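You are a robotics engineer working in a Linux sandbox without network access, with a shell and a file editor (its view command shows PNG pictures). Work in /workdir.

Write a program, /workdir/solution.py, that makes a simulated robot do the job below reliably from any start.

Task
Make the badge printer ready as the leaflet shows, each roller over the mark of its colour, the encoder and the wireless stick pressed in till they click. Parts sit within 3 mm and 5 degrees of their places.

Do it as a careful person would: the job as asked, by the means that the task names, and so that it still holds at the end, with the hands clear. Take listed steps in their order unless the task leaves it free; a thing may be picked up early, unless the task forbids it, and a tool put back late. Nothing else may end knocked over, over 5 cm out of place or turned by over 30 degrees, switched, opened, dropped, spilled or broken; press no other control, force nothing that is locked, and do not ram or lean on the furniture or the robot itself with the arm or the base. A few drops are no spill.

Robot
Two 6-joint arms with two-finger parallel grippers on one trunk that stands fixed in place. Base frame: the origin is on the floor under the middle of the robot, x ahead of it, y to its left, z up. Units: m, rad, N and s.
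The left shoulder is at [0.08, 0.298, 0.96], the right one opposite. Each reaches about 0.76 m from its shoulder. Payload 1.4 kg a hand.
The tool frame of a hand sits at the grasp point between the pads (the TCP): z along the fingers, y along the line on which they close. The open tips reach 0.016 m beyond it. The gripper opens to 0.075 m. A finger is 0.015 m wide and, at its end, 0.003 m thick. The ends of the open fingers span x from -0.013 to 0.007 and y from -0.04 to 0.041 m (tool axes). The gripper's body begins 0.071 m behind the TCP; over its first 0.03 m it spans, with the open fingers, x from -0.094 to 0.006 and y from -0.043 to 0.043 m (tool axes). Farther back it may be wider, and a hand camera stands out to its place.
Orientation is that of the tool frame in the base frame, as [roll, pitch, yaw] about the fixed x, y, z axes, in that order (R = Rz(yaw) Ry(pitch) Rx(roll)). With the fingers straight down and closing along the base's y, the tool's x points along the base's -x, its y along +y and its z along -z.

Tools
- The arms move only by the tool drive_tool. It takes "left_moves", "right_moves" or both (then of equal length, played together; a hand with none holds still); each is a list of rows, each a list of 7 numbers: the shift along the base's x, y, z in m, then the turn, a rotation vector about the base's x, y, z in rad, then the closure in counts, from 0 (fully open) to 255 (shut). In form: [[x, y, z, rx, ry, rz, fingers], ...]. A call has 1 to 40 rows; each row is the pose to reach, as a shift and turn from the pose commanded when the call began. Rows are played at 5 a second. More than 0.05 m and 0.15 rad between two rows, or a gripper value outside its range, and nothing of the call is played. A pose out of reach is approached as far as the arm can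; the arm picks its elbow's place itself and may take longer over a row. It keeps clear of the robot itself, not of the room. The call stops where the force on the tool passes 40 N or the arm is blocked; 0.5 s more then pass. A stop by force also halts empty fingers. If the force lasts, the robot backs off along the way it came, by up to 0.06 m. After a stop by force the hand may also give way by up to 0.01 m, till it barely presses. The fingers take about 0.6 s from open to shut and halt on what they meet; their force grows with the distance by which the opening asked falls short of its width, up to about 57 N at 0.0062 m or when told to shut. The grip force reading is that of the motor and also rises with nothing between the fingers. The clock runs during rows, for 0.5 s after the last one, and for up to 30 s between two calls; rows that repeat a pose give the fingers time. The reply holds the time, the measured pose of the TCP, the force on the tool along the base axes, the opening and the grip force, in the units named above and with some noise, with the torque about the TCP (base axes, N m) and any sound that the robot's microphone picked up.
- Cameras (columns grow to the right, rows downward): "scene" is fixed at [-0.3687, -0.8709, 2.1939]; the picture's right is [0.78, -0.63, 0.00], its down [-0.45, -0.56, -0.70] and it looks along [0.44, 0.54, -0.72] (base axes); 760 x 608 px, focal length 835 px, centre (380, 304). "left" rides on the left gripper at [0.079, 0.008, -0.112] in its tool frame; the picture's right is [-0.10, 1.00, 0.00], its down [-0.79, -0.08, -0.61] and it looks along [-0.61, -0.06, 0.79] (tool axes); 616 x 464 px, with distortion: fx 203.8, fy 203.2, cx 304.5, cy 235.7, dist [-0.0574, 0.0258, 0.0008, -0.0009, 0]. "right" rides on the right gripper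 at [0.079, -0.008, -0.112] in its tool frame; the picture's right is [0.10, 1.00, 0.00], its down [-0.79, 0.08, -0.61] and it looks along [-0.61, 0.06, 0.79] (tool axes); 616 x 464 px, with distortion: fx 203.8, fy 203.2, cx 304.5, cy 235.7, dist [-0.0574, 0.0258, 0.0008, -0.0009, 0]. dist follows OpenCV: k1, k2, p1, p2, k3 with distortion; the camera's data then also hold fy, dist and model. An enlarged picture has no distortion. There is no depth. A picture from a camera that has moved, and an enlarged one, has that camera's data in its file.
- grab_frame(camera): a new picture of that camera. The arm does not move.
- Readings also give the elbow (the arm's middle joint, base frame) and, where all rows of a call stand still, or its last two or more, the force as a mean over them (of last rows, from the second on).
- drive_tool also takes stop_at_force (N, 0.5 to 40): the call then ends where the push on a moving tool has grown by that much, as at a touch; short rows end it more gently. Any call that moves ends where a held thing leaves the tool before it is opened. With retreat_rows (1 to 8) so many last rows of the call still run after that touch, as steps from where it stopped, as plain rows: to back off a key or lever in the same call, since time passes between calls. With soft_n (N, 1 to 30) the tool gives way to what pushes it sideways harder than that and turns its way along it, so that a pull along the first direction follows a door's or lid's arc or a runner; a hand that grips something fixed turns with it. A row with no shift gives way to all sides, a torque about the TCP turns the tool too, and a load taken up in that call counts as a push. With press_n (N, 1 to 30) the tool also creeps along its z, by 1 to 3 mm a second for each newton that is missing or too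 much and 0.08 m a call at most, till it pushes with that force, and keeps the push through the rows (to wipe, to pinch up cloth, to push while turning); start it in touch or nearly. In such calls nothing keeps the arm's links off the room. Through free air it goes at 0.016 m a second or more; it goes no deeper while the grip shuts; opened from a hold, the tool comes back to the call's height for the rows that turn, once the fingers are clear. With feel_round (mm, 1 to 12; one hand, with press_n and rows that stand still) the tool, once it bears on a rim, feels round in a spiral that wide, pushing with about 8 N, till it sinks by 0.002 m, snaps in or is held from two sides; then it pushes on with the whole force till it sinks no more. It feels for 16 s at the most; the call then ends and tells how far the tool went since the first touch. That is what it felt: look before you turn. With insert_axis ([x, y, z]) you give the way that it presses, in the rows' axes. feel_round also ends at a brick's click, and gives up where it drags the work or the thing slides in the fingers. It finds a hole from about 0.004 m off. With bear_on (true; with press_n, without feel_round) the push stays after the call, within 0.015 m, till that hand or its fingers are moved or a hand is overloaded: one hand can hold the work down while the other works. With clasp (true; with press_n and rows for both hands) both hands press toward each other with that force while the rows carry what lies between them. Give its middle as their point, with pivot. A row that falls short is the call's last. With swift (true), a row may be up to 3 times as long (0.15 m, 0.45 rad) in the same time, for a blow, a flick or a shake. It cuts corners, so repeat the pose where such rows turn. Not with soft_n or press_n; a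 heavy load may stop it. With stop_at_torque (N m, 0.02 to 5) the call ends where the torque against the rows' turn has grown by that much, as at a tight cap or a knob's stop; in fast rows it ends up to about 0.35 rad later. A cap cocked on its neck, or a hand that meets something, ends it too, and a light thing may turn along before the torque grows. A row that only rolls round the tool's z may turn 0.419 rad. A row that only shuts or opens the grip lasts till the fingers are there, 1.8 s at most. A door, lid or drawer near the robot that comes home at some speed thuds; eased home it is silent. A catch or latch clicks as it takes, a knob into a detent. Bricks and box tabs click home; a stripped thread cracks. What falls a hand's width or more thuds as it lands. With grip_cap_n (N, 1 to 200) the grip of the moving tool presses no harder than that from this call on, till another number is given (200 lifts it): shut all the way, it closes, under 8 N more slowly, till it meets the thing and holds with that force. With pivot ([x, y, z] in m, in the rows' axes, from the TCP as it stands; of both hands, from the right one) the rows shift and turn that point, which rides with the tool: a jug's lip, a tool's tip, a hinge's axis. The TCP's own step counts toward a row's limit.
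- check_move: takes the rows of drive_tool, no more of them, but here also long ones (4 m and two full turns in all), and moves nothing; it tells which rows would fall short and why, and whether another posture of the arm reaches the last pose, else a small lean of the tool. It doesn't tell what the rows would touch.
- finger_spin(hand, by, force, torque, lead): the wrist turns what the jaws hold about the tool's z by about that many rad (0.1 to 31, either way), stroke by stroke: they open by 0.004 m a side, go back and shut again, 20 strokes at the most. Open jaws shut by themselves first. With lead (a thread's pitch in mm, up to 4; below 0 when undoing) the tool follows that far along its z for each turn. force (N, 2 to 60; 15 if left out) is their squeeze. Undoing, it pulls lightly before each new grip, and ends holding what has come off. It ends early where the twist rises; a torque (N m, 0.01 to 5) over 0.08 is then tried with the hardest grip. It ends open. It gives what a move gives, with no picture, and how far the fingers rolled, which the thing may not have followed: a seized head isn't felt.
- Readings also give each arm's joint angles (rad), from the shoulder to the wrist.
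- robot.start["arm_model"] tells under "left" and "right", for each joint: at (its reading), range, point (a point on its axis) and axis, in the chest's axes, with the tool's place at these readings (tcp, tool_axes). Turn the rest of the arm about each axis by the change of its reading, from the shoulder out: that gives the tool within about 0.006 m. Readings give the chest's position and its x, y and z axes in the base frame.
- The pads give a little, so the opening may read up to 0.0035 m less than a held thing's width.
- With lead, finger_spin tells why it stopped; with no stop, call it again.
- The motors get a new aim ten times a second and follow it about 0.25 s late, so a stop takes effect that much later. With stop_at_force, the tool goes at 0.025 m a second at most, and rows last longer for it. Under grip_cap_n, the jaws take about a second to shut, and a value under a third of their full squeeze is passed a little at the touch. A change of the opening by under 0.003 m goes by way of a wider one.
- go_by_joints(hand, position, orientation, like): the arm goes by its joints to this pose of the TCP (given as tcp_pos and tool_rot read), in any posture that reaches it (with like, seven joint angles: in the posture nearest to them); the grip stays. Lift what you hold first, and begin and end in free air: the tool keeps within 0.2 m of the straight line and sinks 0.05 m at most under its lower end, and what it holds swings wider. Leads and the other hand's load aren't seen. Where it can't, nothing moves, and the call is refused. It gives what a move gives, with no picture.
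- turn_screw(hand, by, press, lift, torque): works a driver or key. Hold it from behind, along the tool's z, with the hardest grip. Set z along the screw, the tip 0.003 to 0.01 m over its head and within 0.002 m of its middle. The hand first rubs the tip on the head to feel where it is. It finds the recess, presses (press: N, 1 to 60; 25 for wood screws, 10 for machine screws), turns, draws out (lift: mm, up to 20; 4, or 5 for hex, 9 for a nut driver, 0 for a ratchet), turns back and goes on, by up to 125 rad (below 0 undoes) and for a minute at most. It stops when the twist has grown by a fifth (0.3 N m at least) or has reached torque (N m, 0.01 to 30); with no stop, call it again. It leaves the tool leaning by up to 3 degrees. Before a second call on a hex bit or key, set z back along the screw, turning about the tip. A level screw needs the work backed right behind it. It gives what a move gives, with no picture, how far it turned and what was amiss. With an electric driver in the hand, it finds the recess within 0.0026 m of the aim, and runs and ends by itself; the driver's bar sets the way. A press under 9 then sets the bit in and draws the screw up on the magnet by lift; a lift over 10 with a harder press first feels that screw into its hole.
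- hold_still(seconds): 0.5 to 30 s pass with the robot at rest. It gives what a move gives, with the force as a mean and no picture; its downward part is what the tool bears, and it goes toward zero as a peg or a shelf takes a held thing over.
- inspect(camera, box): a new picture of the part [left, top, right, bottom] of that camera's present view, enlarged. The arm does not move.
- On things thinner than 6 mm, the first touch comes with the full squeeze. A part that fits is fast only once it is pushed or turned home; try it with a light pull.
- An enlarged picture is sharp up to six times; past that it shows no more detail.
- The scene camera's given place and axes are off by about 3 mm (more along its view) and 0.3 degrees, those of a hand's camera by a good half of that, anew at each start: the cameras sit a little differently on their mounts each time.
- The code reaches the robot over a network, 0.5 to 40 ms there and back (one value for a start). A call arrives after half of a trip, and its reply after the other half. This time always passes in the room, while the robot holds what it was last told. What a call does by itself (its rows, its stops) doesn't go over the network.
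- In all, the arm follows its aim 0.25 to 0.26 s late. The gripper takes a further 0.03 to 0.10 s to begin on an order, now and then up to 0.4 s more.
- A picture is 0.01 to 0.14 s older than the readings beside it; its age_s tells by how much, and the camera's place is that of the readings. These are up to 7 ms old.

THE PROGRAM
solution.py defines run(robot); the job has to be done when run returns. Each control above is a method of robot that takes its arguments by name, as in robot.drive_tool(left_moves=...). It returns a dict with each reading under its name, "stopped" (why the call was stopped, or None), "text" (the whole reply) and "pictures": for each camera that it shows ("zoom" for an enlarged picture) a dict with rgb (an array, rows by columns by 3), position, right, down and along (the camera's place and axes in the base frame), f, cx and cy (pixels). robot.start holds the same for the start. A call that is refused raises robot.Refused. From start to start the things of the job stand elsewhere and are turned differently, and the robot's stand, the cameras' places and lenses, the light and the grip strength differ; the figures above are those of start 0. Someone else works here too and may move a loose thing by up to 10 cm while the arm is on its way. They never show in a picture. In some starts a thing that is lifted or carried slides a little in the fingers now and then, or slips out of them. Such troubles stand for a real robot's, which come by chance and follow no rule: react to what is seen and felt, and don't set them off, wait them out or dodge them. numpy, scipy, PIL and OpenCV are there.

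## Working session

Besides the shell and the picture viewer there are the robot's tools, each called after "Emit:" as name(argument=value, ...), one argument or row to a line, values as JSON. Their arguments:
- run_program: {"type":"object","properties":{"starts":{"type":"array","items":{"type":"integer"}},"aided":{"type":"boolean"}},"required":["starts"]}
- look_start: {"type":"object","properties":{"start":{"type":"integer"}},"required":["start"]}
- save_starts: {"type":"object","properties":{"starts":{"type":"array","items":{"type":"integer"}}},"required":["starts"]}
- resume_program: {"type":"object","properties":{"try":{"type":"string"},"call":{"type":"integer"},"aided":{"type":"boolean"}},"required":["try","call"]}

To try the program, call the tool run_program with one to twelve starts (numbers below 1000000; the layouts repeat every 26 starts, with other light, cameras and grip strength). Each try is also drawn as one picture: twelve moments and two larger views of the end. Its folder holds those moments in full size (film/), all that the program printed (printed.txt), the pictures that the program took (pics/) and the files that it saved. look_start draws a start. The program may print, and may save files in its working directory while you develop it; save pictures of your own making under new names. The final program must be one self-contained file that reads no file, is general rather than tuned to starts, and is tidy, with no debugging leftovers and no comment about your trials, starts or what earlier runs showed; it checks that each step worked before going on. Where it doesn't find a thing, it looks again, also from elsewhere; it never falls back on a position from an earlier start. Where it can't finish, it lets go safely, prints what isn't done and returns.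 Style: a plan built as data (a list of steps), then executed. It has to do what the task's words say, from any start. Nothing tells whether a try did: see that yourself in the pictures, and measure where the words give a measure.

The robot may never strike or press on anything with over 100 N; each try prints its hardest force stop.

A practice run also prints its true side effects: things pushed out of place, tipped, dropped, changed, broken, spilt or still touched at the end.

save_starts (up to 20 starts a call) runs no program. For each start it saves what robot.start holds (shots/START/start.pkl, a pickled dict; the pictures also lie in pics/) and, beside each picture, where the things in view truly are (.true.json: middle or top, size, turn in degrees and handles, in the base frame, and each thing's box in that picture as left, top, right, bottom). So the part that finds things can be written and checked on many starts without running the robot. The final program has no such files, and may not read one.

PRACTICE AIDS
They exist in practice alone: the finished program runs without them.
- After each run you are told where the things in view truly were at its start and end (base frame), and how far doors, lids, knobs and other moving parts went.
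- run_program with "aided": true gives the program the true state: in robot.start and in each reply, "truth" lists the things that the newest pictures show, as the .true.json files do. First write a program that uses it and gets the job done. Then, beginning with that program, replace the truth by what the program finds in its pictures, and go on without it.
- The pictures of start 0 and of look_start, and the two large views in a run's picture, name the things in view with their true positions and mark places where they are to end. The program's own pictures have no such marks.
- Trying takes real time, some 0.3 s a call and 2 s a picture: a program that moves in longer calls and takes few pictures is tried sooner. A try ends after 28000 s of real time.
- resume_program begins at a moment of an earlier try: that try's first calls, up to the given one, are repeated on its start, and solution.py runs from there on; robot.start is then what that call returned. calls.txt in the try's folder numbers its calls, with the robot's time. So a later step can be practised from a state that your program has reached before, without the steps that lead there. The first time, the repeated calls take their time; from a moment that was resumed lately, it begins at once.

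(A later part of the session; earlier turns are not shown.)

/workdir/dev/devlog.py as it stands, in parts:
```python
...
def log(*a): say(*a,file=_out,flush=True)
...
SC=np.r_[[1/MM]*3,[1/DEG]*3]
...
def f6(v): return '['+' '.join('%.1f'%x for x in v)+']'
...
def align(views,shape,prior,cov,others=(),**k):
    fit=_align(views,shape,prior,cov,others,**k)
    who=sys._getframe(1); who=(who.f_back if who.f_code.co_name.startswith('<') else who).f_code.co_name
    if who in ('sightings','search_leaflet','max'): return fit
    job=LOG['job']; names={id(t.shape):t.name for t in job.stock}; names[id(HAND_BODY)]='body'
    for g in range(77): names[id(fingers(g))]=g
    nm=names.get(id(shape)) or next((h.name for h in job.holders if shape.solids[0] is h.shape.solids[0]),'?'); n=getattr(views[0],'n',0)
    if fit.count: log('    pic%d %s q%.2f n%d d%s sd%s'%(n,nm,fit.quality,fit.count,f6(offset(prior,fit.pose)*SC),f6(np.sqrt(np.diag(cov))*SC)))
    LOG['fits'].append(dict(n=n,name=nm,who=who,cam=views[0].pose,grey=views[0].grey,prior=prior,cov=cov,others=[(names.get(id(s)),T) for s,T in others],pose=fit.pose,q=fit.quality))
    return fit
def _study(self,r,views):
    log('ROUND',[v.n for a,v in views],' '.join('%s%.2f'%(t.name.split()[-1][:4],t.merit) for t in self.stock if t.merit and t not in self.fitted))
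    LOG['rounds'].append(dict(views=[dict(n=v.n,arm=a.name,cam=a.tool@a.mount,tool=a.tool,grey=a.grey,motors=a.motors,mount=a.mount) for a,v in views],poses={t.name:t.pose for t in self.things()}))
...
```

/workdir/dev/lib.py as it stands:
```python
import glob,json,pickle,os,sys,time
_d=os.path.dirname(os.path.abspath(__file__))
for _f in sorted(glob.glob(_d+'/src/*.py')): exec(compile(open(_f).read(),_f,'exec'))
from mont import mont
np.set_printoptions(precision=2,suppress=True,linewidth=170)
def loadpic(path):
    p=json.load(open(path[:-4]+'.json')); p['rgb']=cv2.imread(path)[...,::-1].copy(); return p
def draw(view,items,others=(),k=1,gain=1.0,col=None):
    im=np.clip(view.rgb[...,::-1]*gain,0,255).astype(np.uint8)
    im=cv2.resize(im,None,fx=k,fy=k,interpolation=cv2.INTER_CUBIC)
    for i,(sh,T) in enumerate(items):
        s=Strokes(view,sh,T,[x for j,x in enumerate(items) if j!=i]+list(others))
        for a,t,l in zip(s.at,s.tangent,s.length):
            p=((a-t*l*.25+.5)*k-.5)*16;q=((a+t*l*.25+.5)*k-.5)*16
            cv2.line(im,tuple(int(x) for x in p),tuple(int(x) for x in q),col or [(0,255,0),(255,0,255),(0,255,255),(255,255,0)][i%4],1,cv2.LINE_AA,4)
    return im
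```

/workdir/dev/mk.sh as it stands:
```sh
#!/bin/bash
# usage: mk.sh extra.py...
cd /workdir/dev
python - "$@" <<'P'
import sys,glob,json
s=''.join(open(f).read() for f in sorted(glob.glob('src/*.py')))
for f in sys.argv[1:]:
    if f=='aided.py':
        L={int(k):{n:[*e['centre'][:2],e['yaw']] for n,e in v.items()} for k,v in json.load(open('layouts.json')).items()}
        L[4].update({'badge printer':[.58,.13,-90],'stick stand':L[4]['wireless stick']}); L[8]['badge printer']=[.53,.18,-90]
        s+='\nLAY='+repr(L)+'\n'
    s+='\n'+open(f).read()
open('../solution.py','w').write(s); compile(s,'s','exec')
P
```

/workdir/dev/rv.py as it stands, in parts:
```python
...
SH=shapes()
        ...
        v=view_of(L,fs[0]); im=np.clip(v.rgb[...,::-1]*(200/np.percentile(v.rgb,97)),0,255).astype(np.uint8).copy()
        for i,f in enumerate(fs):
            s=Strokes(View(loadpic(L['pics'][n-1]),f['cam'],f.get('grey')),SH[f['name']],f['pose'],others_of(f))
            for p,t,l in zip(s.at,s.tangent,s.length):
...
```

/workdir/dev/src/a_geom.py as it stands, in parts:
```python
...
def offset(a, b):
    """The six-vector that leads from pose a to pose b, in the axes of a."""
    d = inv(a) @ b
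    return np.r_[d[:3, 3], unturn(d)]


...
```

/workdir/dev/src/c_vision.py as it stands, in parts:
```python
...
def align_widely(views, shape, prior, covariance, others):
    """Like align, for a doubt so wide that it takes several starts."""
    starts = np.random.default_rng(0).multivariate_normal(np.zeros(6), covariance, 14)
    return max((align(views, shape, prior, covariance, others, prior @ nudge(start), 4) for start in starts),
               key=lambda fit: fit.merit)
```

```bash
cd /workdir/dev; sed -i 's/others, prior @ nudge(start), 4) for/others, start=prior @ nudge(start), rounds=4) for/' src/c_vision.py; sed -i "s/if who in ('sightings','search_leaflet','max')/if who in ('sightings','search_leaflet','max','align_widely')/" devlog.py; python - <<'E'
s=open('/workdir/dev/devlog.py').read()
s=s.replace("def _study(","""_aw=align_widely
def align_widely(views,shape,prior,cov,others):
    fit=_aw(views,shape,prior,cov,others)
    if fit.count: log('    pic%d WIDE q%.2f n%d d%s sd%s'%(getattr(views[0],'n',0),fit.quality,fit.count,f6(offset(prior,fit.pose)*SC),f6(np.sqrt(np.diag(cov))*SC)))
    return fit
def _study(""")
s=s.replace("who=sys._getframe(1); who=(who.f_back if who.f_code.co_name.startswith('<') else who).f_code.co_name","who=sys._getframe(1); who=(who.f_back if who.f_code.co_name.startswith('<') else who).f_code.co_name")
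open('/workdir/dev/devlog.py','w').write(s)
E
./mk.sh devlog.py; timeout 500 python fake.py 1 | tail -8; grep -c WIDE log.txt
```

```text
t977 card weight: it does not go in
t1623 card weight: it does not go in
t2269 card weight: it does not go in
t2915 card weight: it does not go in
t3561 card weight: it does not go in
t4207 card weight: it does not go in
t4853 card weight: it does not go in
t4869 Stopped: too many attempts have failed. Not done: lay the weight on the cards; put the lid on the hopper; stan
grep: log.txt: No such file or directory
```

Emit:
run_program(
  starts=[40,30,28,29,32,36],
)

```text
start 40: the program ran to its end; ended at 929 s after 469 calls; force stops 0; side effects: none; picture: runs/022_start40/film.png
truly, at the start (base frame, m): feed roller middle [0.356, 0.224, 0.757], turned -66.0 degrees; cleaning roller middle [0.336, 0.267, 0.757], turned -66.0 degrees; ribbon cassette middle [0.435, 0.435, 0.754], turned -166.0 degrees; printer hood middle [0.495, 0.59, 0.78], turned 51.0 degrees; card hopper middle [0.614, -0.109, 0.766], turned 98.0 degrees; blank card stack middle [0.495, -0.066, 0.75], turned 19.0 degrees; card weight middle [0.368, -0.263, 0.75], turned 12.0 degrees; hopper lid middle [0.369, -0.141, 0.751], turned 18.0 degrees; card catcher middle [0.677, -0.307, 0.754], turned 175.0 degrees; card encoder middle [0.375, 0.023, 0.75], turned -145.0 degrees; wireless stick middle [0.36, 0.117, 0.769], turned -70.0 degrees; roller rest middle [0.346, 0.245, 0.752], turned -66.0 degrees; stick stand middle [0.36, 0.117, 0.749], turned -70.0 degrees; badge printer middle [0.53, 0.18, 0.79], turned -90.0 degrees
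truly, at the end (base frame, m): feed roller middle [0.529, 0.206, 0.815], turned -90.0 degrees; cleaning roller middle [0.531, 0.154, 0.815], turned -90.0 degrees; ribbon cassette middle [0.531, 0.179, 0.843], turned -90.0 degrees; printer hood middle [0.531, 0.18, 0.842], turned -90.0 degrees; card hopper middle [0.53, 0.05, 0.828], turned 90.0 degrees; blank card stack middle [0.531, 0.051, 0.816], turned -90.0 degrees; card weight middle [0.532, 0.048, 0.836], turned 90.0 degrees; hopper lid middle [0.531, 0.049, 0.859], turned 90.0 degrees; card catcher middle [0.53, 0.31, 0.816], turned 90.0 degrees; card encoder middle [0.53, 0.18, 0.812], turned 90.0 degrees; wireless stick middle [0.481, 0.31, 0.821], turned -90.0 degrees; roller rest middle [0.346, 0.245, 0.752], turned -66.0 degrees; stick stand middle [0.36, 0.116, 0.749], turned -70.0 degrees
t158 encoder: it is not where it was
t924 The printer is ready.

start 30: the program ran to its end; ended at 769 s after 390 calls; force stops 0; side effects: none; picture: runs/022_start30/film.png
truly, at the start (base frame, m): feed roller middle [0.369, 0.271, 0.757], turned -100.0 degrees; cleaning roller middle [0.377, 0.318, 0.757], turned -100.0 degrees; ribbon cassette middle [0.408, 0.469, 0.754], turned 43.0 degrees; printer hood middle [0.584, 0.481, 0.78], turned 7.0 degrees; card hopper middle [0.562, -0.212, 0.766], turned -149.0 degrees; blank card stack middle [0.417, -0.25, 0.75], turned -14.0 degrees; card weight middle [0.478, -0.339, 0.75], turned 179.0 degrees; hopper lid middle [0.402, -0.11, 0.751], turned -40.0 degrees; card catcher middle [0.599, -0.377, 0.754], turned -26.0 degrees; card encoder middle [0.589, 0.376, 0.75], turned -80.0 degrees; wireless stick middle [0.467, -0.004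, 0.769], turned -72.0 degrees; roller rest middle [0.373, 0.294, 0.752], turned -100.0 degrees
truly, at the end (base frame, m): feed roller middle [0.58, 0.156, 0.815], turned -90.0 degrees; cleaning roller middle [0.581, 0.103, 0.815], turned -90.0 degrees; ribbon cassette middle [0.58, 0.13, 0.843], turned 90.0 degrees; printer hood middle [0.58, 0.13, 0.842], turned -90.0 degrees; card hopper middle [0.58, -0.001, 0.828], turned -90.0 degrees; blank card stack middle [0.58, -0.002, 0.816], turned 90.0 degrees; card weight middle [0.582, 0.0, 0.836], turned -90.0 degrees; hopper lid middle [0.58, -0.002, 0.859], turned -90.0 degrees; card catcher middle [0.581, 0.26, 0.816], turned -90.0 degrees; card encoder middle [0.58, 0.13, 0.812], turned -89.0 degrees; wireless stick middle [0.531, 0.26, 0.821], turned -90.0 degrees; roller rest middle [0.374, 0.295, 0.752], turned -101.0 degrees
t763 The printer is ready.

start 28: the program ran to its end; ended at 3490 s after 2162 calls; force stops 0; side effects: none; picture: runs/022_start28/film.png
truly, at the start (base frame, m): feed roller middle [0.443, 0.209, 0.757], turned -85.0 degrees; cleaning roller middle [0.439, 0.257, 0.757], turned -85.0 degrees; ribbon cassette middle [0.437, 0.389, 0.754], turned -105.0 degrees; printer hood middle [0.695, 0.375, 0.78], turned -1.0 degrees; card hopper middle [0.379, -0.238, 0.766], turned 11.0 degrees; blank card stack middle [0.501, -0.24, 0.75], turned -94.0 degrees; card weight middle [0.444, -0.435, 0.75], turned 136.0 degrees; hopper lid middle [0.429, -0.12, 0.751], turned -11.0 degrees; card catcher middle [0.649, -0.232, 0.754], turned 56.0 degrees; card encoder middle [0.441, -0.011, 0.75], turned -72.0 degrees; wireless stick middle [0.48, 0.092, 0.769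], turned -98.0 degrees; roller rest middle [0.441, 0.232, 0.752], turned -85.0 degrees; stick stand middle [0.48, 0.092, 0.749], turned -98.0 degrees; badge printer middle [0.58, 0.03, 0.79], turned -90.0 degrees
truly, at the end (base frame, m): feed roller middle [0.581, 0.056, 0.815], turned -90.0 degrees; cleaning roller middle [0.581, 0.004, 0.815], turned -90.0 degrees; ribbon cassette middle [0.58, 0.031, 0.843], turned -90.0 degrees; printer hood middle [0.58, 0.03, 0.842], turned -90.0 degrees; card hopper middle [0.581, -0.1, 0.828], turned 90.0 degrees; blank card stack middle [0.525, -0.224, 0.75], turned -89.0 degrees; card weight middle [0.444, -0.435, 0.75], turned 136.0 degrees; hopper lid middle [0.429, -0.12, 0.751], turned -11.0 degrees; card catcher middle [0.649, -0.232, 0.754], turned 56.0 degrees; card encoder middle [0.58, 0.03, 0.812], turned -90.0 degrees; wireless stick middle [0.48, 0.092, 0.769], turned -98.0 degrees; roller rest middle [0.443, 0.232, 0.752], turned -86.0 degrees
t869 card stack: it does not go in
t900 card stack: it slipped out of the fingers
t1448 card stack: it does not go in
t1989 card stack: it does not go in
t2470 card stack: it does not go in
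t2946 card stack: it does not go in
t3470 card stack: it does not go in
t3484 Stopped: too many attempts have failed. Not done: put the blank cards into the hopper; lay the weight on the c

start 29: the program ran to its end; ended at 341 s after 166 calls; force stops 0; side effects: none; picture: runs/022_start29/film.png
truly, at the start (base frame, m): feed roller middle [0.44, 0.166, 0.757], turned -88.0 degrees; cleaning roller middle [0.438, 0.214, 0.757], turned -88.0 degrees; ribbon cassette middle [0.471, 0.437, 0.754], turned -119.0 degrees; printer hood middle [0.643, 0.453, 0.78], turned -111.0 degrees; card hopper middle [0.788, -0.304, 0.766], turned 99.0 degrees; blank card stack middle [0.395, -0.173, 0.75], turned -136.0 degrees; card weight middle [0.405, -0.285, 0.75], turned 80.0 degrees; hopper lid middle [0.433, 0.057, 0.751], turned 74.0 degrees; card catcher middle [0.59, -0.265, 0.754], turned -146.0 degrees; card encoder middle [0.37, 0.16, 0.75], turned -175.0 degrees; wireless stick middle [0.474, -0.04, 0.769], turned -101.0 degrees; stick stand middle [0.474, -0.04, 0.749], turned -101.0 degrees; badge printer middle [0.58, 0.03, 0.79], turned -90.0 degrees; roller rest middle [0.439, 0.19, 0.752], turned -88.0 degrees
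truly, at the end (base frame, m): feed roller middle [0.58, 0.056, 0.815], turned -90.0 degrees; cleaning roller middle [0.58, 0.003, 0.815], turned -90.0 degrees; ribbon cassette middle [0.579, 0.03, 0.843], turned -90.0 degrees; printer hood middle [0.58, 0.029, 0.842], turned -90.0 degrees; card hopper middle [0.883, -0.325, 0.766], turned 97.0 degrees; blank card stack middle [0.395, -0.173, 0.75], turned -136.0 degrees; card weight middle [0.405, -0.285, 0.75], turned 80.0 degrees; hopper lid middle [0.433, 0.057, 0.751], turned 74.0 degrees; card catcher middle [0.59, -0.265, 0.754], turned -146.0 degrees; card encoder middle [0.58, 0.03, 0.812], turned -90.0 degrees; wireless stick middle [0.474, -0.04, 0.769], turned -101.0 degrees; roller rest middle [0.44, 0.19, 0.752], turned -88.0 degrees
t331 hopper: it has been moved
t331 Stopped: no grasp reaches it. Not done: stand the hopper in its place; put the blank cards into the hopper; la

start 32: the program ran to its end; ended at 765 s after 387 calls; force stops 0; side effects: none; picture: runs/022_start32/film.png
truly, at the start (base frame, m): feed roller middle [0.353, 0.303, 0.757], turned -107.0 degrees; cleaning roller middle [0.367, 0.349, 0.757], turned -107.0 degrees; ribbon cassette middle [0.473, 0.66, 0.754], turned 160.0 degrees; printer hood middle [0.7, 0.558, 0.78], turned -59.0 degrees; card hopper middle [0.773, -0.163, 0.766], turned 32.0 degrees; blank card stack middle [0.488, -0.102, 0.75], turned 64.0 degrees; card weight middle [0.653, -0.047, 0.75], turned 151.0 degrees; hopper lid middle [0.321, 0.012, 0.751], turned -169.0 degrees; card catcher middle [0.524, -0.231, 0.754], turned -38.0 degrees; card encoder middle [0.427, 0.0, 0.75], turned 120.0 degrees; wireless stick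 middle [0.375, 0.118, 0.769], turned -101.0 degrees; roller rest middle [0.36, 0.325, 0.752], turned -107.0 degrees
truly, at the end (base frame, m): feed roller middle [0.531, 0.256, 0.815], turned -90.0 degrees; cleaning roller middle [0.531, 0.204, 0.815], turned -91.0 degrees; ribbon cassette middle [0.53, 0.229, 0.843], turned 90.0 degrees; printer hood middle [0.531, 0.23, 0.842], turned -90.0 degrees; card hopper middle [0.531, 0.099, 0.828], turned 90.0 degrees; blank card stack middle [0.53, 0.098, 0.816], turned -90.0 degrees; card weight middle [0.529, 0.098, 0.836], turned 90.0 degrees; hopper lid middle [0.53, 0.098, 0.859], turned -90.0 degrees; card catcher middle [0.531, 0.36, 0.816], turned -90.0 degrees; card encoder middle [0.53, 0.23, 0.812], turned -89.0 degrees; wireless stick middle [0.481, 0.36, 0.821], turned 94.0 degrees; roller rest middle [0.36, 0.325, 0.752], turned -107.0 degrees; badge printer middle [0.53, 0.23, 0.79], turned -90.0 degrees
t759 The printer is ready.

start 36: the program ran to its end; ended at 632 s after 306 calls; force stops 1, the hardest at 40 N; side effects: printer hopper is still touched; picture: runs/022_start36/film.png
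truly, at the start (base frame, m): feed roller middle [0.411, 0.182, 0.757], turned -118.0 degrees; cleaning roller middle [0.433, 0.224, 0.757], turned -118.0 degrees; ribbon cassette middle [0.419, 0.399, 0.754], turned 89.0 degrees; printer hood middle [0.585, 0.445, 0.78], turned 133.0 degrees; card hopper middle [0.488, -0.38, 0.766], turned -100.0 degrees; blank card stack middle [0.605, -0.163, 0.75], turned -106.0 degrees; card weight middle [0.391, -0.183, 0.75], turned 175.0 degrees; hopper lid middle [0.36, -0.02, 0.751], turned -101.0 degrees; card catcher middle [0.613, -0.316, 0.754], turned -85.0 degrees; card encoder middle [0.44, -0.013, 0.75], turned 5.0 degrees; wireless stick middle [0.466, 0.066, 0.769], turned -99.0 degrees; roller rest middle [0.422, 0.203, 0.752], turned -118.0 degrees; stick stand middle [0.466, 0.066, 0.749], turned -99.0 degrees; badge printer middle [0.58, 0.13, 0.79], turned -90.0 degrees
truly, at the end (base frame, m): feed roller middle [0.579, 0.156, 0.815], turned -90.0 degrees; cleaning roller middle [0.581, 0.104, 0.815], turned -90.0 degrees; ribbon cassette middle [0.58, 0.13, 0.843], turned 90.0 degrees; printer hood middle [0.581, 0.13, 0.842], turned 90.0 degrees; card hopper middle [0.58, -0.001, 0.828], turned -91.0 degrees; blank card stack middle [0.58, -0.002, 0.816], turned -91.0 degrees; card weight middle [0.391, -0.183, 0.75], turned 175.0 degrees; hopper lid middle [0.36, -0.02, 0.751], turned -101.0 degrees; card catcher middle [0.613, -0.316, 0.754], turned -85.0 degrees; card encoder middle [0.58, 0.13, 0.812], turned 90.0 degrees; wireless stick middle [0.466, 0.066, 0.769], turned -99.0 degrees; stick stand middle [0.466, 0.066, 0.749], turned -99.0 degrees; badge printer middle [0.58, 0.13, 0.79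], turned -90.0 degrees; roller rest middle [0.423, 0.203, 0.752], turned -119.0 degrees; printer leaflet middle [0.872, 0.171, 0.873], turned -93.0 degrees
t577 card stack: stopped in row 21 (right hand): the arm was blocked (hand on something outside); the commanded pos
t582 card stack: stopped in row 18 (right hand): the arm was blocked (hand on something outside); the commanded pos
t587 card stack: stopped in row 17 (right hand): the arm was blocked (hand on something outside); the commanded pos
t591 card stack: stopped in row 14 (right hand): the arm was blocked (hand on something outside); the commanded pos
t595 card stack: stopped in row 15 (right hand): the arm was blocked (hand on something outside); the commanded pos
t598 card stack: stopped in row 14 (right hand): the arm was blocked (hand on something outside); the commanded pos
t601 card stack: stopped in row 9 (right hand): the arm was blocked (hand on something outside); the commanded pose
t605 card stack: stopped in row 12 (right hand): the arm was blocked (hand on something outside); the commanded pos
t608 card stack: stopped in row 12 (right hand): the arm was blocked (hand on something outside); the commanded pos
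t612 card stack: stopped in row 13 (right hand): the arm was blocked (hand on something outside); the commanded pos
t616 card stack: stopped in row 12 (right hand): the arm was blocked (hand on something outside); the commanded pos
t620 card stack: stopped in row 15 (right hand): the force on the tool passed its limit at 40 N (the readings are f
t623 card stack: stopped in row 13 (right hand): the arm was blocked (hand on something outside); the commanded pos
t628 card stack: stopped in row 15 (right hand): the arm was blocked (hand on something outside); the commanded pos
t628 Stopped: too many attempts have failed. Not done: put the blank cards into the hopper; lay the weight on the c
```

```bash
cd /workdir/runs; awk '/PLAN card stack/{c++} c>=1' 022_start36/log.txt | cut -c1-180 | grep -v "^    pic.*printer" | head -75
```

```text
PLAN card stack right cost4.0 w64 gap 75 skew-17/0 tilt45 q[  7  53  71  18 -32 -38] -> tilt45 q[ 24  53  47  42 -32 -37] to [569.5 -3.3 837.9] c184 20.1s
  r p28 dq[-22.0 -6.7 34.7 -34.1 -45.7 -65.2] miss[-0.3 0.0 0.1 -0.1 0.1 0.2] mm[0.5 -2.6 -0.4] gap75.0 t390 c185 
    pic82 card stack q0.66 n77 d[0.1 -0.3 -1.9 -0.2 -0.2 -0.1] sd[1.6 1.7 1.3 0.3 0.3 0.4]
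  r p8 dq[0.2 4.3 1.6 -5.9 -0.4 -0.0] miss[-0.1 0.1 -0.2 0.6 0.3 0.0] mm[-0.8 -1.5 -1.0] gap75.0 t393 c187 
    pic83 card stack q0.68 n94 d[0.6 -0.6 -0.3 -0.1 -0.1 0.1] sd[0.8 1.0 0.7 0.2 0.2 0.2]
  r p8 dq[0.2 2.5 0.7 -3.6 -0.3 0.0] miss[-0.1 0.1 0.3 -0.1 0.1 0.0] mm[-1.8 -1.3 -2.5] gap75.0 t396 c189 
  r p5 dq[0.0 0.0 0.0 -0.7 -0.4 0.0] miss[-0.1 -0.1 0.1 -0.2 -0.0 -0.0] mm[0.5 -0.5 0.5] gap75.0 t397 c190 
  fingers 0.0 -> 53.9
  r p8 dq[-0.0 -4.3 -0.9 5.3 -0.0 -0.0] miss[0.1 -0.0 0.7 -0.5 -0.0 0.1] mm[-2.5 0.7 -2.7] gap53.9 t403 c192 
    pic84 card stack q0.55 n53 d[-4.4 -10.9 -2.1 -0.4 -1.1 -13.2] sd[3.1 7.4 7.0 11.5 6.0 5.0]
    pic84 card stack q0.21 n22 d[-1.5 -6.9 -1.5 -0.6 -1.8 -0.8] sd[1.6 4.2 4.0 6.7 2.4 1.2]
    pic84 card stack q0.55 n53 d[-4.4 -10.9 -2.1 -0.4 -1.1 -13.2] sd[3.1 7.4 7.0 11.5 6.0 5.0]
RELEASE cost3.3 gap62 drop0.042 at[569.3 -3.5 179.6] wanted [569.5 -3.3 179.6]
  r p28 dq[14.6 10.2 -46.4 45.0 -5.8 -16.3] miss[0.1 -0.8 0.9 -0.8 0.4 0.4] mm[0.4 -0.1 2.7] gap53.6 t409 c194 REL[-0.7 0.0 76.3 0.0 0.3 -0.4]
    pic85 card stack q0.62 n36 d[0.0 0.1 -0.1 -0.1 0.1 -0.0] sd[0.2 0.3 0.3 0.5 0.3 0.3]
    pic85 card stack q0.54 n31 d[0.3 1.6 0.3 0.0 0.2 -0.3] sd[1.0 4.5 4.2 7.0 1.3 1.2]
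    pic85 card stack q0.65 n37 d[-1.2 1.6 0.3 0.0 0.7 -2.4] sd[2.5 7.9 7.4 12.0 5.1 5.0]
    pic85 ? q0.57 n137 d[2.0 3.1 4.4 0.2 -0.1 0.1] sd[2.0 1.8 1.5 0.3 0.3 0.3]
    pic85 hopper q0.48 n59 d[-0.2 -0.3 0.2 0.0 -0.0 0.1] sd[0.4 0.3 0.4 0.2 0.2 0.2]
  r p8 dq[0.1 1.8 0.4 -1.6 -0.4 -0.5] miss[-0.1 0.2 0.9 -0.6 0.2 -0.3] mm[-0.5 -1.5 -6.5] gap53.6 t411 c196 REL[0.5 1.6 48.5 0.3 -0.3 0.1]
    pic86 card stack q0.59 n25 d[0.0 -0.0 0.0 0.1 0.1 0.0] sd[0.2 0.3 0.3 0.5 0.3 0.3]
    pic86 card stack q0.62 n26 d[0.2 -0.3 -1.6 -2.3 -0.0 0.2] sd[1.0 4.5 4.2 7.0 1.3 1.2]
    pic86 card stack q0.61 n26 d[-1.7 -0.8 -0.1 0.0 1.0 -2.1] sd[2.5 7.9 7.4 12.0 5.1 5.0]
    pic86 ? q0.62 n122 d[-0.2 0.6 1.2 0.0 0.1 -0.0] sd[1.1 1.1 0.9 0.2 0.2 0.2]
    pic86 hopper q0.53 n36 d[-0.0 -0.2 0.2 0.1 -0.1 -0.0] sd[0.3 0.3 0.3 0.2 0.1 0.2]
  r p5 dq[0.0 -0.6 0.0 -0.4 -0.5 0.4] miss[0.0 0.2 -0.1 0.2 0.2 0.2] mm[-0.7 -0.5 -2.0] gap53.6 t413 c198 REL[-0.2 0.2 52.9 -0.2 0.1 -0.2]
  r p5 dq[0.0 -0.2 0.0 0.0 0.0 -0.4] miss[0.1 0.1 -1.2 0.5 -0.2 -0.1] mm[1.6 1.8 5.2] gap53.6 t415 c199 REL[-2.7 -1.9 60.5 -0.6 1.1 0.3]
  r p5 dq[0.0 0.5 0.0 0.3 0.2 0.3] miss[0.0 0.5 -0.8 0.9 -0.0 0.2] mm[-1.3 -0.2 -1.0] gap53.6 t416 c200 REL[0.4 -0.2 54.0 0.1 -0.4 -0.1]
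    pic87 card stack q0.55 n31 d[0.0 0.1 -0.0 -0.0 0.1 -0.0] sd[0.2 0.3 0.3 0.5 0.3 0.3]
    pic87 card stack q0.52 n30 d[0.4 2.0 0.5 0.2 0.0 -0.3] sd[1.0 4.5 4.2 7.0 1.3 1.2]
    pic87 card stack q0.57 n35 d[0.9 10.4 2.2 0.8 0.9 -3.2] sd[2.5 7.9 7.4 12.0 5.1 5.0]
    pic87 ? q0.57 n123 d[-0.0 1.4 1.0 0.0 0.1 0.1] sd[1.4 1.4 1.1 0.2 0.2 0.2]
    pic87 hopper q0.48 n43 d[-0.3 -0.3 0.2 0.1 -0.0 0.1] sd[0.3 0.3 0.3 0.2 0.1 0.2]
  r p5 dq[0.0 0.0 0.0 -0.5 -0.3 0.0] miss[-0.0 -0.3 0.6 -0.1 0.2 -0.0] mm[-0.8 -1.3 -0.5] gap53.6 t418 c202 REL[-0.1 1.0 53.8 -0.1 0.0 -0.2]
  r p5 dq[0.0 0.0 0.0 -0.4 -0.3 0.0] miss[-0.0 0.2 -0.9 0.1 -0.0 0.1] mm[2.6 0.6 2.9] gap53.6 t420 c203 REL[-3.8 -1.2 57.8 -0.8 0.8 -0.2]
  r p5 dq[0.0 0.0 0.0 0.6 0.0 0.0] miss[0.0 -0.4 -0.8 0.3 -0.0 -0.1] mm[1.9 0.9 8.3] gap53.6 t421 c204 REL[-3.6 -1.3 65.5 -0.9 1.1 -0.1]
    pic88 card stack q0.60 n34 d[0.0 0.1 -0.0 -0.0 0.0 -0.0] sd[0.2 0.3 0.3 0.5 0.3 0.3]
    pic88 card stack q0.67 n39 d[0.5 2.9 0.1 -0.6 -0.2 -0.8] sd[1.0 4.5 4.2 7.0 1.3 1.2]
    pic88 card stack q0.60 n37 d[0.9 10.4 2.2 0.8 0.7 -3.2] sd[2.5 7.9 7.4 12.0 5.1 5.0]
    pic88 ? q0.60 n144 d[3.2 0.8 3.2 0.2 -0.4 -0.0] sd[1.4 1.4 1.0 0.2 0.2 0.2]
    pic88 hopper q0.50 n57 d[-0.3 -0.2 0.1 0.1 0.0 0.1] sd[0.3 0.3 0.3 0.2 0.1 0.2]
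  r p5 dq[0.0 0.8 0.0 0.0 0.0 -0.5] miss[0.1 -0.7 -0.9 0.3 -0.1 0.1] mm[2.0 2.2 11.6] gap53.6 t424 c206 REL[-3.3 -2.8 66.9 -0.9 1.5 0.4]
  r p5 dq[0.0 1.1 0.0 0.4 0.4 0.0] miss[-0.1 0.2 -1.4 0.8 0.0 -0.1] mm[1.9 -0.6 4.7] gap53.6 t426 c207 REL[-3.0 -0.0 60.0 -0.2 0.6 0.2]
  r p5 dq[0.0 0.6 0.0 0.0 -0.3 0.5] miss[-0.0 1.2 -0.7 0.2 -0.2 0.0] mm[-0.2 0.3 -7.5] gap53.6 t428 c208 REL[-0.6 -0.9 47.6 -0.2 -1.1 -0.0]
    pic89 card stack q0.48 n20 d[-0.0 -0.0 0.0 -0.1 -0.0 0.0] sd[0.2 0.3 0.3 0.5 0.3 0.3]
    pic89 card stack q0.57 n24 d[0.6 2.5 0.5 0.1 0.1 -0.1] sd[1.0 4.5 4.2 7.0 1.3 1.2]
    pic89 card stack q0.40 n23 d[-0.1 6.1 0.3 -1.1 0.8 -2.6] sd[2.5 7.9 7.4 12.0 5.1 5.0]
    pic89 ? q0.60 n129 d[1.5 0.2 1.2 0.0 0.1 -0.1] sd[1.4 1.4 1.0 0.2 0.2 0.2]
    pic89 hopper q0.49 n40 d[-0.3 -0.1 -0.1 -0.0 -0.1 0.1] sd[0.3 0.3 0.3 0.2 0.1 0.2]
  r p5 dq[0.0 -0.7 0.0 -0.4 -0.3 0.0] miss[-0.1 -0.3 -0.6 -0.0 -0.0 -0.2] mm[2.7 0.4 6.7] gap53.6 t430 c210 REL[-4.1 -1.1 61.9 -1.0 1.0 0.1]
  r p5 dq[0.0 0.7 0.0 0.4 -0.2 0.0] miss[-0.0 0.4 -1.1 0.6 -0.2 0.2] mm[0.6 0.5 2.0] gap53.6 t432 c211 REL[-1.6 -1.1 57.2 -1.0 -0.2 0.1]
  r p5 dq[0.0 0.2 0.0 0.0 0.0 0.0] miss[0.0 0.2 0.5 0.1 -0.0 -0.1] mm[-2.1 -0.6 -5.0] gap53.6 t433 c212 REL[1.2 -0.2 49.8 -0.7 -1.0 0.2]
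    pic90 card stack q0.64 n31 d[0.1 -0.1 -0.5 -0.8 -0.1 -0.1] sd[0.2 0.3 0.3 0.5 0.3 0.3]
    pic90 card stack q0.60 n28 d[0.0 0.6 -0.4 -0.7 -0.2 -0.5] sd[1.0 4.5 4.1 7.0 1.3 1.2]
    pic90 card stack q0.55 n26 d[0.5 1.1 -0.3 -0.8 1.1 -5.6] sd[2.3 7.8 7.2 12.0 5.1 5.0]
    pic90 ? q0.56 n123 d[-1.7 -1.2 -3.8 -0.2 0.6 -0.1] sd[1.3 1.4 1.0 0.2 0.2 0.2]
    pic90 hopper q0.47 n42 d[-0.1 -0.1 -0.2 -0.0 -0.1 0.0] sd[0.3 0.3 0.3 0.1 0.1 0.2]
  r p4 dq[0.0 0.8 0.0 0.0 0.0 0.0] miss[0.1 0.3 -1.4 -0.1 0.0 0.1] mm[3.8 2.5 4.7] gap53.6 t435 c214 REL[-2.6 -3.1 49.8 -1.8 -0.3 0.2]
  r p4 dq[-0.2 -2.3 6.3 -3.8 -0.1 -0.2] miss[-0.0 -0.6 -0.2 -0.0 -0.0 0.3] mm[1.4 0.4 6.7] gap53.6 t439 c215 REL[-1.9 -0.8 48.9 -2.1 0.2 -0.0]
  r p8 push5 dq[0.0 -0.0 0.5 -0.5 0.0 0.0] miss[-0.0 -0.8 0.8 -0.6 -0.1 0.1] mm[0.5 -0.0 3.9] gap53.6 t442 c216 REL[-2.7 -0.9 50.9 -2.4 0.6 -0.0]
  r p4 dq[0.0 -1.4 4.7 -3.3 0.0 0.0] miss[-0.0 -0.8 0.3 -0.3 -0.1 -0.1] mm[1.2 0.5 6.7] gap53.6 t445 c217 REL[-1.8 -0.8 49.0 -2.8 1.4 0.0]
  r p4 dq[-0.0 -0.7 2.9 -2.2 -0.0 -0.0] miss[0.1 -0.0 -1.4 1.0 0.1 0.0] mm[1.3 1.4 6.9] gap53.6 t448 c218 REL[-1.5 -1.5 49.0 -2.9 1.8 0.1]
    pic91 card stack q0.54 n20 d[0.0 0.1 -0.5 0.1 -0.1 -0.1] sd[0.2 0.3 0.3 0.5 0.3 0.3]
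    pic91 card stack q0.55 n29 d[-0.1 -0.1 0.4 1.6 -0.4 -0.3] sd[1.0 4.5 4.1 7.0 1.3 1.2]
    pic91 card stack q0.75 n41 d[-0.2 5.5 1.6 1.9 0.3 -2.6] sd[2.4 7.9 7.2 12.0 5.1 5.0]
    pic91 ? q0.61 n122 d[-1.6 -0.1 1.0 0.1 -0.1 0.1] sd[1.6 1.5 1.2 0.2 0.2 0.2]
    pic91 hopper q0.58 n37 d[0.2 0.1 -0.2 -0.1 0.1 0.0] sd[0.3 0.3 0.3 0.2 0.1 0.2]
  r p8 dq[-0.0 -0.0 -2.1 2.1 -0.0 -0.0] miss[0.0 -0.6 -0.5 -0.1 -0.0 0.1] mm[2.6 1.3 8.8] gap53.6 t450 c220 REL[-6.2 2.2 68.0 -1.4 3.0 -2.7]
  r p8 dq[0.3 8.4 -14.6 11.5 -0.9 -3.0] miss[-0.0 -0.7 0.5 -0.6 0.1 0.1] mm[1.9 -0.0 4.9] gap53.6 t454 c221 REL[-2.4 -0.3 60.4 -0.2 0.7 -0.2]
    pic92 card stack q0.72 n40 d[0.0 0.1 -0.0 0.0 -0.0 -0.0] sd[0.2 0.3 0.3 0.5 0.3 0.3]
    pic92 card stack q0.69 n39 d[0.0 0.4 0.1 0.1 0.1 -0.1] sd[0.9 4.5 4.0 7.0 1.2 1.2]
    pic92 card stack q0.69 n40 d[0.5 2.5 4.0 -4.0 -0.0 -0.4] sd[2.1 7.8 7.0 12.0 5.0 5.0]
    pic92 ? q0.16 n39 d[2.6 0.3 0.5 0.1 -0.1 -0.1] sd[1.5 1.4 1.2 0.2 0.2 0.2]
    pic92 ? q0.59 n134 d[7.5 4.4 3.2 -0.0 0.1 0.1] sd[4.4 4.1 4.0 0.6 0.6 0.6]
    pic92 hopper q0.51 n48 d[-0.0 -0.1 0.1 0.1 0.0 0.0] sd[0.3 0.3 0.3 0.2 0.2 0.2]
```

```bash
cd /workdir/runs; awk '/PLAN hopper/{c++} c>=1' 022_start29/log.txt | cut -c1-180 | head -20; grep FOUND 022_start29/log.txt | cut -c1-600
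```

```text
PLAN hopper right cost5.2 w31 gap 49 tilt60 q[ -6  73  38   8 -12  -9] -> tilt60 q[ 25  31 104 -15  22  12] to [574.9 -101.0 797.8] c161 2.3s
  l p28 dq[81.4 -46.7 54.9 18.5 19.6 22.8] miss[0.0 -0.2 0.1 0.2 0.0 0.3] mm[-1.2 -1.0 0.0] gap64.6 t326 c162 
  r p28 dq[44.3 66.5 -64.1 -52.2 -12.3 -8.3] miss[-0.1 0.0 0.2 0.2 0.1 -0.0] mm[-1.6 -0.7 -2.8] gap49.3 t332 c163 
    pic65 hopper q0.04 n12 d[-0.4 -0.0 -0.4 0.0 0.0 -0.1] sd[2.1 2.9 2.3 0.4 0.3 0.4]
    pic65 hopper q0.04 n11 d[-0.4 0.2 -0.5 0.6 0.7 -0.3] sd[4.3 4.7 4.2 0.7 0.7 0.7]
    pic66 hopper q0.05 n6 d[-0.6 0.2 -0.3 0.1 -0.1 0.0] sd[2.1 2.9 2.3 0.4 0.3 0.4]
    pic66 hopper q0.06 n8 d[2.5 7.4 -0.8 0.8 0.1 -0.1] sd[4.3 4.7 4.2 0.7 0.7 0.7]
SAY hopper: it has been moved
PLAN hopper none
SAY Stopped: no grasp reaches it. Not done: stand the hopper in its place; put the blank cards into the hopper; lay the weight on the cards; put the lid on the hopper; stand the ca
  r p28 dq[-44.2 -66.3 63.7 51.8 12.4 9.1] miss[-0.0 -0.1 -0.2 0.1 0.2 -0.1] mm[-0.2 -0.9 1.4] gap49.3 t341 c166 
```

```bash
cd /workdir/dev; python - <<'E'
s=open('rv.py').read()
s=s.replace("        for i,f in enumerate(fs):\n","        fs=list({f['name']:f for f in fs[::-1] if f['name'] in SH}.values())\n        for i,f in enumerate(fs):\n")
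open('rv.py','w').write(s)
E
python rv.py 022_start36 84 86 90 91r; awk '/PLAN card stack/{c++} c>=1' ../runs/022_start36/log.txt | cut -c1-150 | grep -v "^    pic" | sed -n '40,200p' | tail -42
```

```text
SAY card stack: stopped in row 21 (right hand): the arm was blocked (hand on something outside); the commanded pose is now the measured one
PLAN card stack right cost3.6 w54 gap 72 tilt49 q[ 12  64  42  57 -48 109] -> tilt50 q[ 12  65  43  54 -48 109] to [570.3 -2.4 821.1] c292 0.7s
   !! ['stopped in row 18 (right hand): the arm was blocked (hand on something outside); the commanded pose is now the measured one']
SAY card stack: stopped in row 18 (right hand): the arm was blocked (hand on something outside); the commanded pose is now the measured one
PLAN card stack right cost3.6 w54 gap 72 tilt49 q[ 12  64  42  57 -48 109] -> tilt50 q[ 12  65  43  54 -49 109] to [570.3 -2.4 821.1] c293 0.7s
   !! ['stopped in row 17 (right hand): the arm was blocked (hand on something outside); the commanded pose is now the measured one']
SAY card stack: stopped in row 17 (right hand): the arm was blocked (hand on something outside); the commanded pose is now the measured one
PLAN card stack right cost3.6 w54 gap 72 tilt49 q[ 12  64  42  57 -48 109] -> tilt50 q[ 12  65  43  54 -49 109] to [570.3 -2.4 821.1] c294 0.7s
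   !! ['stopped in row 14 (right hand): the arm was blocked (hand on something outside); the commanded pose is now the measured one']
SAY card stack: stopped in row 14 (right hand): the arm was blocked (hand on something outside); the commanded pose is now the measured one
PLAN card stack right cost3.6 w54 gap 72 tilt49 q[ 12  64  42  57 -48 109] -> tilt50 q[ 12  65  43  54 -49 109] to [570.3 -2.4 821.1] c295 0.7s
   !! ['stopped in row 15 (right hand): the arm was blocked (hand on something outside); the commanded pose is now the measured one']
SAY card stack: stopped in row 15 (right hand): the arm was blocked (hand on something outside); the commanded pose is now the measured one
PLAN card stack right cost3.6 w54 gap 72 tilt49 q[ 12  64  42  57 -48 109] -> tilt50 q[ 12  65  43  54 -49 109] to [570.3 -2.4 821.1] c296 0.7s
   !! ['stopped in row 14 (right hand): the arm was blocked (hand on something outside); the commanded pose is now the measured one']
SAY card stack: stopped in row 14 (right hand): the arm was blocked (hand on something outside); the commanded pose is now the measured one
PLAN card stack right cost3.6 w54 gap 72 tilt49 q[ 12  64  42  57 -48 109] -> tilt50 q[ 12  65  43  54 -49 109] to [570.3 -2.4 821.1] c297 0.7s
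   !! ['stopped in row 9 (right hand): the arm was blocked (hand on something outside); the commanded pose is now the measured one']
SAY card stack: stopped in row 9 (right hand): the arm was blocked (hand on something outside); the commanded pose is now the measured one
PLAN card stack right cost3.6 w54 gap 72 tilt49 q[ 12  64  42  57 -48 109] -> tilt50 q[ 12  65  43  54 -49 109] to [570.3 -2.4 821.1] c298 0.7s
   !! ['stopped in row 12 (right hand): the arm was blocked (hand on something outside); the commanded pose is now the measured one']
SAY card stack: stopped in row 12 (right hand): the arm was blocked (hand on something outside); the commanded pose is now the measured one
PLAN card stack right cost3.6 w54 gap 72 tilt49 q[ 12  64  42  57 -48 109] -> tilt50 q[ 12  65  43  54 -49 109] to [570.3 -2.4 821.1] c299 0.7s
   !! ['stopped in row 12 (right hand): the arm was blocked (hand on something outside); the commanded pose is now the measured one']
SAY card stack: stopped in row 12 (right hand): the arm was blocked (hand on something outside); the commanded pose is now the measured one
PLAN card stack right cost3.6 w54 gap 72 tilt49 q[ 12  64  42  57 -48 109] -> tilt50 q[ 12  65  43  54 -49 109] to [570.3 -2.4 821.1] c300 0.7s
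   !! ['stopped in row 13 (right hand): the arm was blocked (hand on something outside); the commanded pose is now the measured one']
SAY card stack: stopped in row 13 (right hand): the arm was blocked (hand on something outside); the commanded pose is now the measured one
PLAN card stack right cost3.6 w54 gap 72 tilt49 q[ 12  64  42  57 -48 109] -> tilt50 q[ 12  65  43  54 -49 109] to [570.3 -2.4 821.1] c301 0.7s
   !! ['stopped in row 12 (right hand): the arm was blocked (hand on something outside); the commanded pose is now the measured one']
SAY card stack: stopped in row 12 (right hand): the arm was blocked (hand on something outside); the commanded pose is now the measured one
PLAN card stack right cost3.6 w54 gap 72 tilt49 q[ 12  64  42  57 -48 109] -> tilt50 q[ 12  65  43  54 -49 109] to [570.3 -2.4 821.1] c302 0.7s
   !! ['stopped in row 15 (right hand): the force on the tool passed its limit at 40 N (the readings are from after the stop); the commanded pose is n
SAY card stack: stopped in row 15 (right hand): the force on the tool passed its limit at 40 N (the readings are from after the stop); the commanded p
PLAN card stack right cost3.6 w54 gap 72 tilt49 q[ 12  64  42  57 -48 109] -> tilt50 q[ 12  65  43  54 -49 109] to [570.3 -2.4 821.1] c303 0.7s
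   !! ['stopped in row 13 (right hand): the arm was blocked (hand on something outside); the commanded pose is now the measured one']
SAY card stack: stopped in row 13 (right hand): the arm was blocked (hand on something outside); the commanded pose is now the measured one
PLAN card stack right cost3.6 w54 gap 72 tilt49 q[ 12  64  42  57 -48 109] -> tilt50 q[ 12  65  43  54 -49 109] to [570.3 -2.4 821.1] c304 0.7s
   !! ['stopped in row 15 (right hand): the arm was blocked (hand on something outside); the commanded pose is now the measured one']
SAY card stack: stopped in row 15 (right hand): the arm was blocked (hand on something outside); the commanded pose is now the measured one
SAY Stopped: too many attempts have failed. Not done: put the blank cards into the hopper; lay the weight on the cards; put the lid on the hopper; sta
   !! ['stopped in row 16 (right hand): the arm was blocked (hand on something outside); the commanded pose is now the measured one']
```

View /workdir/dev/ov.png

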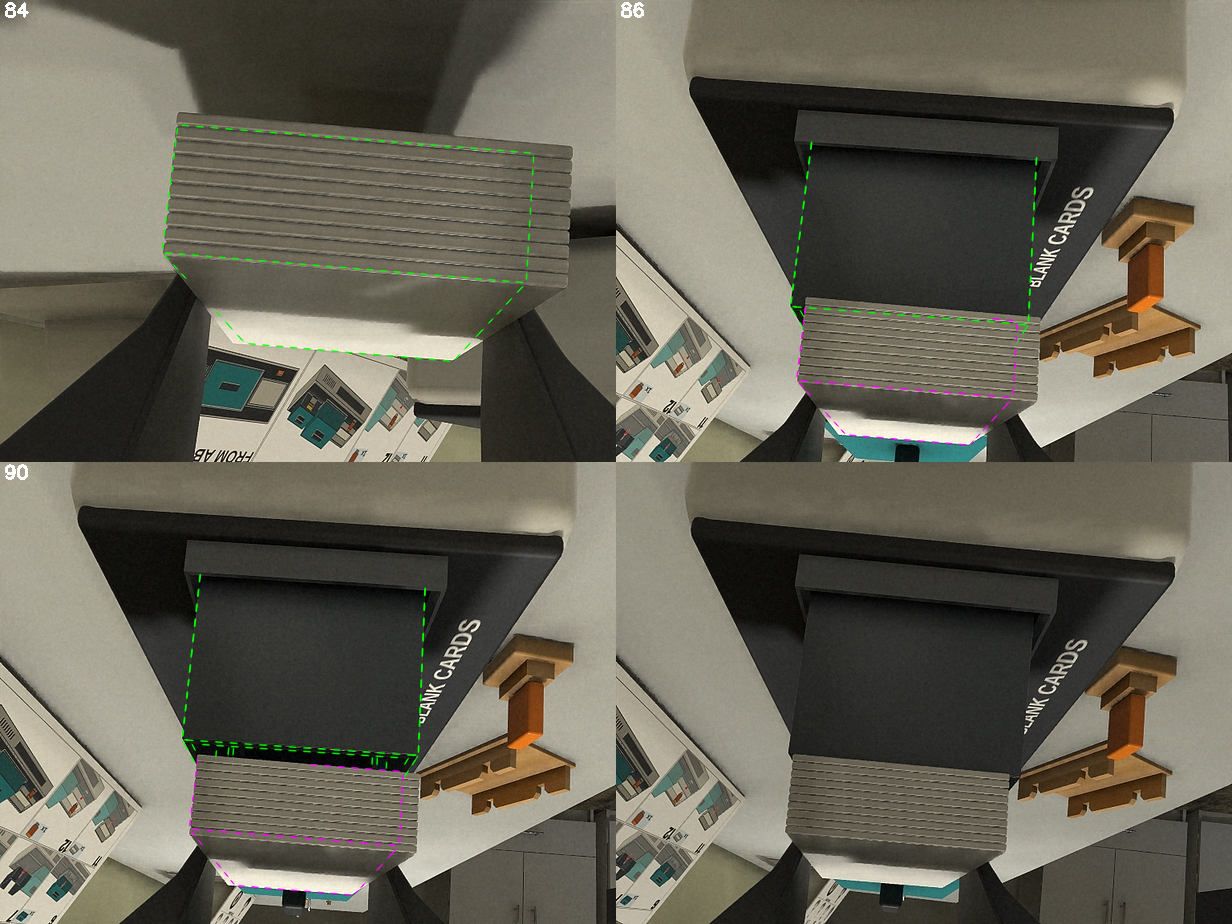

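```bash
cd /workdir/dev; awk '/PLAN card stack/{c++} c==1' ../runs/022_start36/log.txt | cut -c1-165 | tail -32 | grep -v "^    pic.* ? "
```

```text
    pic106 hopper q0.50 n57 d[0.4 0.2 -0.2 -0.1 0.0 -0.1] sd[0.3 0.3 0.3 0.2 0.1 0.1]
  r p5 dq[0.0 1.0 0.0 0.0 0.0 0.0] miss[-0.0 0.2 -0.0 0.3 -0.0 0.0] mm[-0.9 -0.7 -2.2] gap53.6 t556 c280 REL[0.1 0.5 52.9 -0.1 -0.0 -0.2]
  r p5 dq[0.0 0.0 -0.4 0.0 -0.2 0.0] miss[0.0 -0.9 -0.7 0.2 0.1 -0.1] mm[2.6 1.0 11.9] gap53.6 t557 c281 REL[-4.3 -1.7 67.6 -0.7 1.7 -0.0]
  r p5 dq[0.0 0.9 0.6 0.0 0.0 0.0] miss[-0.0 -0.1 -0.3 -0.1 -0.6 0.0] mm[0.5 1.9 4.1] gap53.6 t559 c282 REL[-1.6 -2.6 59.4 -1.0 0.6 0.2]
    pic107 card stack q0.68 n34 d[-0.0 -0.0 0.0 -0.0 0.0 0.0] sd[0.2 0.3 0.3 0.5 0.3 0.3]
    pic107 card stack q0.68 n34 d[-0.0 -0.1 -0.0 -0.0 0.0 -0.0] sd[0.9 4.4 4.0 7.0 1.2 1.2]
    pic107 card stack q0.74 n34 d[-0.0 0.2 0.1 0.1 -0.1 -0.0] sd[2.0 7.7 7.0 12.0 5.0 5.0]
    pic107 hopper q0.51 n52 d[-0.1 0.1 -0.1 -0.1 -0.0 0.0] sd[0.3 0.3 0.3 0.2 0.1 0.1]
  r p5 dq[0.0 0.0 0.0 0.0 0.7 0.0] miss[0.0 0.9 -0.2 0.7 -0.4 -0.1] mm[-3.3 -0.1 -7.8] gap53.6 t561 c284 REL[2.6 -0.4 49.0 -0.0 -0.8 0.2]
  r p5 dq[0.0 -0.3 -0.7 0.0 0.4 0.0] miss[-0.0 -1.1 0.9 -0.3 0.2 0.0] mm[0.0 -0.5 6.0] gap53.6 t563 c285 REL[-1.3 -0.0 61.1 -0.0 0.8 -0.1]
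  r p5 dq[0.0 0.9 -0.4 0.0 -0.2 0.0] miss[-0.0 -0.1 -0.4 -0.2 0.2 0.1] mm[2.4 0.3 3.3] gap53.6 t565 c286 REL[-3.7 -0.9 58.4 -0.2 1.0 -0.2]
    pic108 card stack q0.66 n35 d[-0.0 -0.0 -0.0 -0.0 0.0 0.0] sd[0.2 0.3 0.3 0.5 0.3 0.3]
    pic108 card stack q0.66 n35 d[0.0 -0.0 -0.0 -0.0 0.0 0.0] sd[0.9 4.4 4.0 7.0 1.2 1.2]
    pic108 card stack q0.66 n34 d[0.0 -0.0 -0.0 -0.0 0.0 0.1] sd[2.0 7.7 7.0 12.0 5.0 5.0]
    pic108 hopper q0.47 n48 d[0.0 0.1 -0.2 -0.0 -0.0 -0.0] sd[0.3 0.3 0.3 0.2 0.1 0.1]
  r p4 dq[0.0 1.5 0.0 0.0 0.0 0.0] miss[-0.0 0.3 -2.3 1.3 0.0 -0.1] mm[2.1 0.7 8.7] gap53.6 t568 c288 REL[-3.7 -0.3 53.8 0.1 0.4 -0.1]
  r p4 dq[0.1 -3.0 8.0 -5.1 0.1 0.2] miss[0.1 0.9 0.8 -0.3 -0.1 0.1] mm[-3.5 -0.5 -12.9] gap53.6 t572 c289 REL[3.3 0.2 32.2 0.5 -0.9 -0.0]
    pic109 card stack q0.89 n27 d[-0.0 0.1 0.0 -0.0 0.0 -0.0] sd[0.2 0.3 0.3 0.5 0.3 0.3]
    pic109 card stack q0.96 n29 d[-0.1 1.0 0.1 0.0 -0.0 -0.2] sd[0.9 4.4 4.0 7.0 1.2 1.2]
    pic109 card stack q0.96 n29 d[-0.1 0.9 0.1 0.0 0.0 -0.3] sd[2.0 7.7 7.0 12.0 5.0 5.0]
    pic109 hopper q0.45 n34 d[0.3 -0.1 0.0 0.0 0.0 -0.0] sd[0.3 0.3 0.3 0.2 0.1 0.2]
  fingers 62.9 -> 62.6
   !! ['stopped in row 21 (right hand): the arm was blocked (hand on something outside); the commanded pose is now the measured one']
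SAY card stack: stopped in row 21 (right hand): the arm was blocked (hand on something outside); the commanded pose is now the measured one
```

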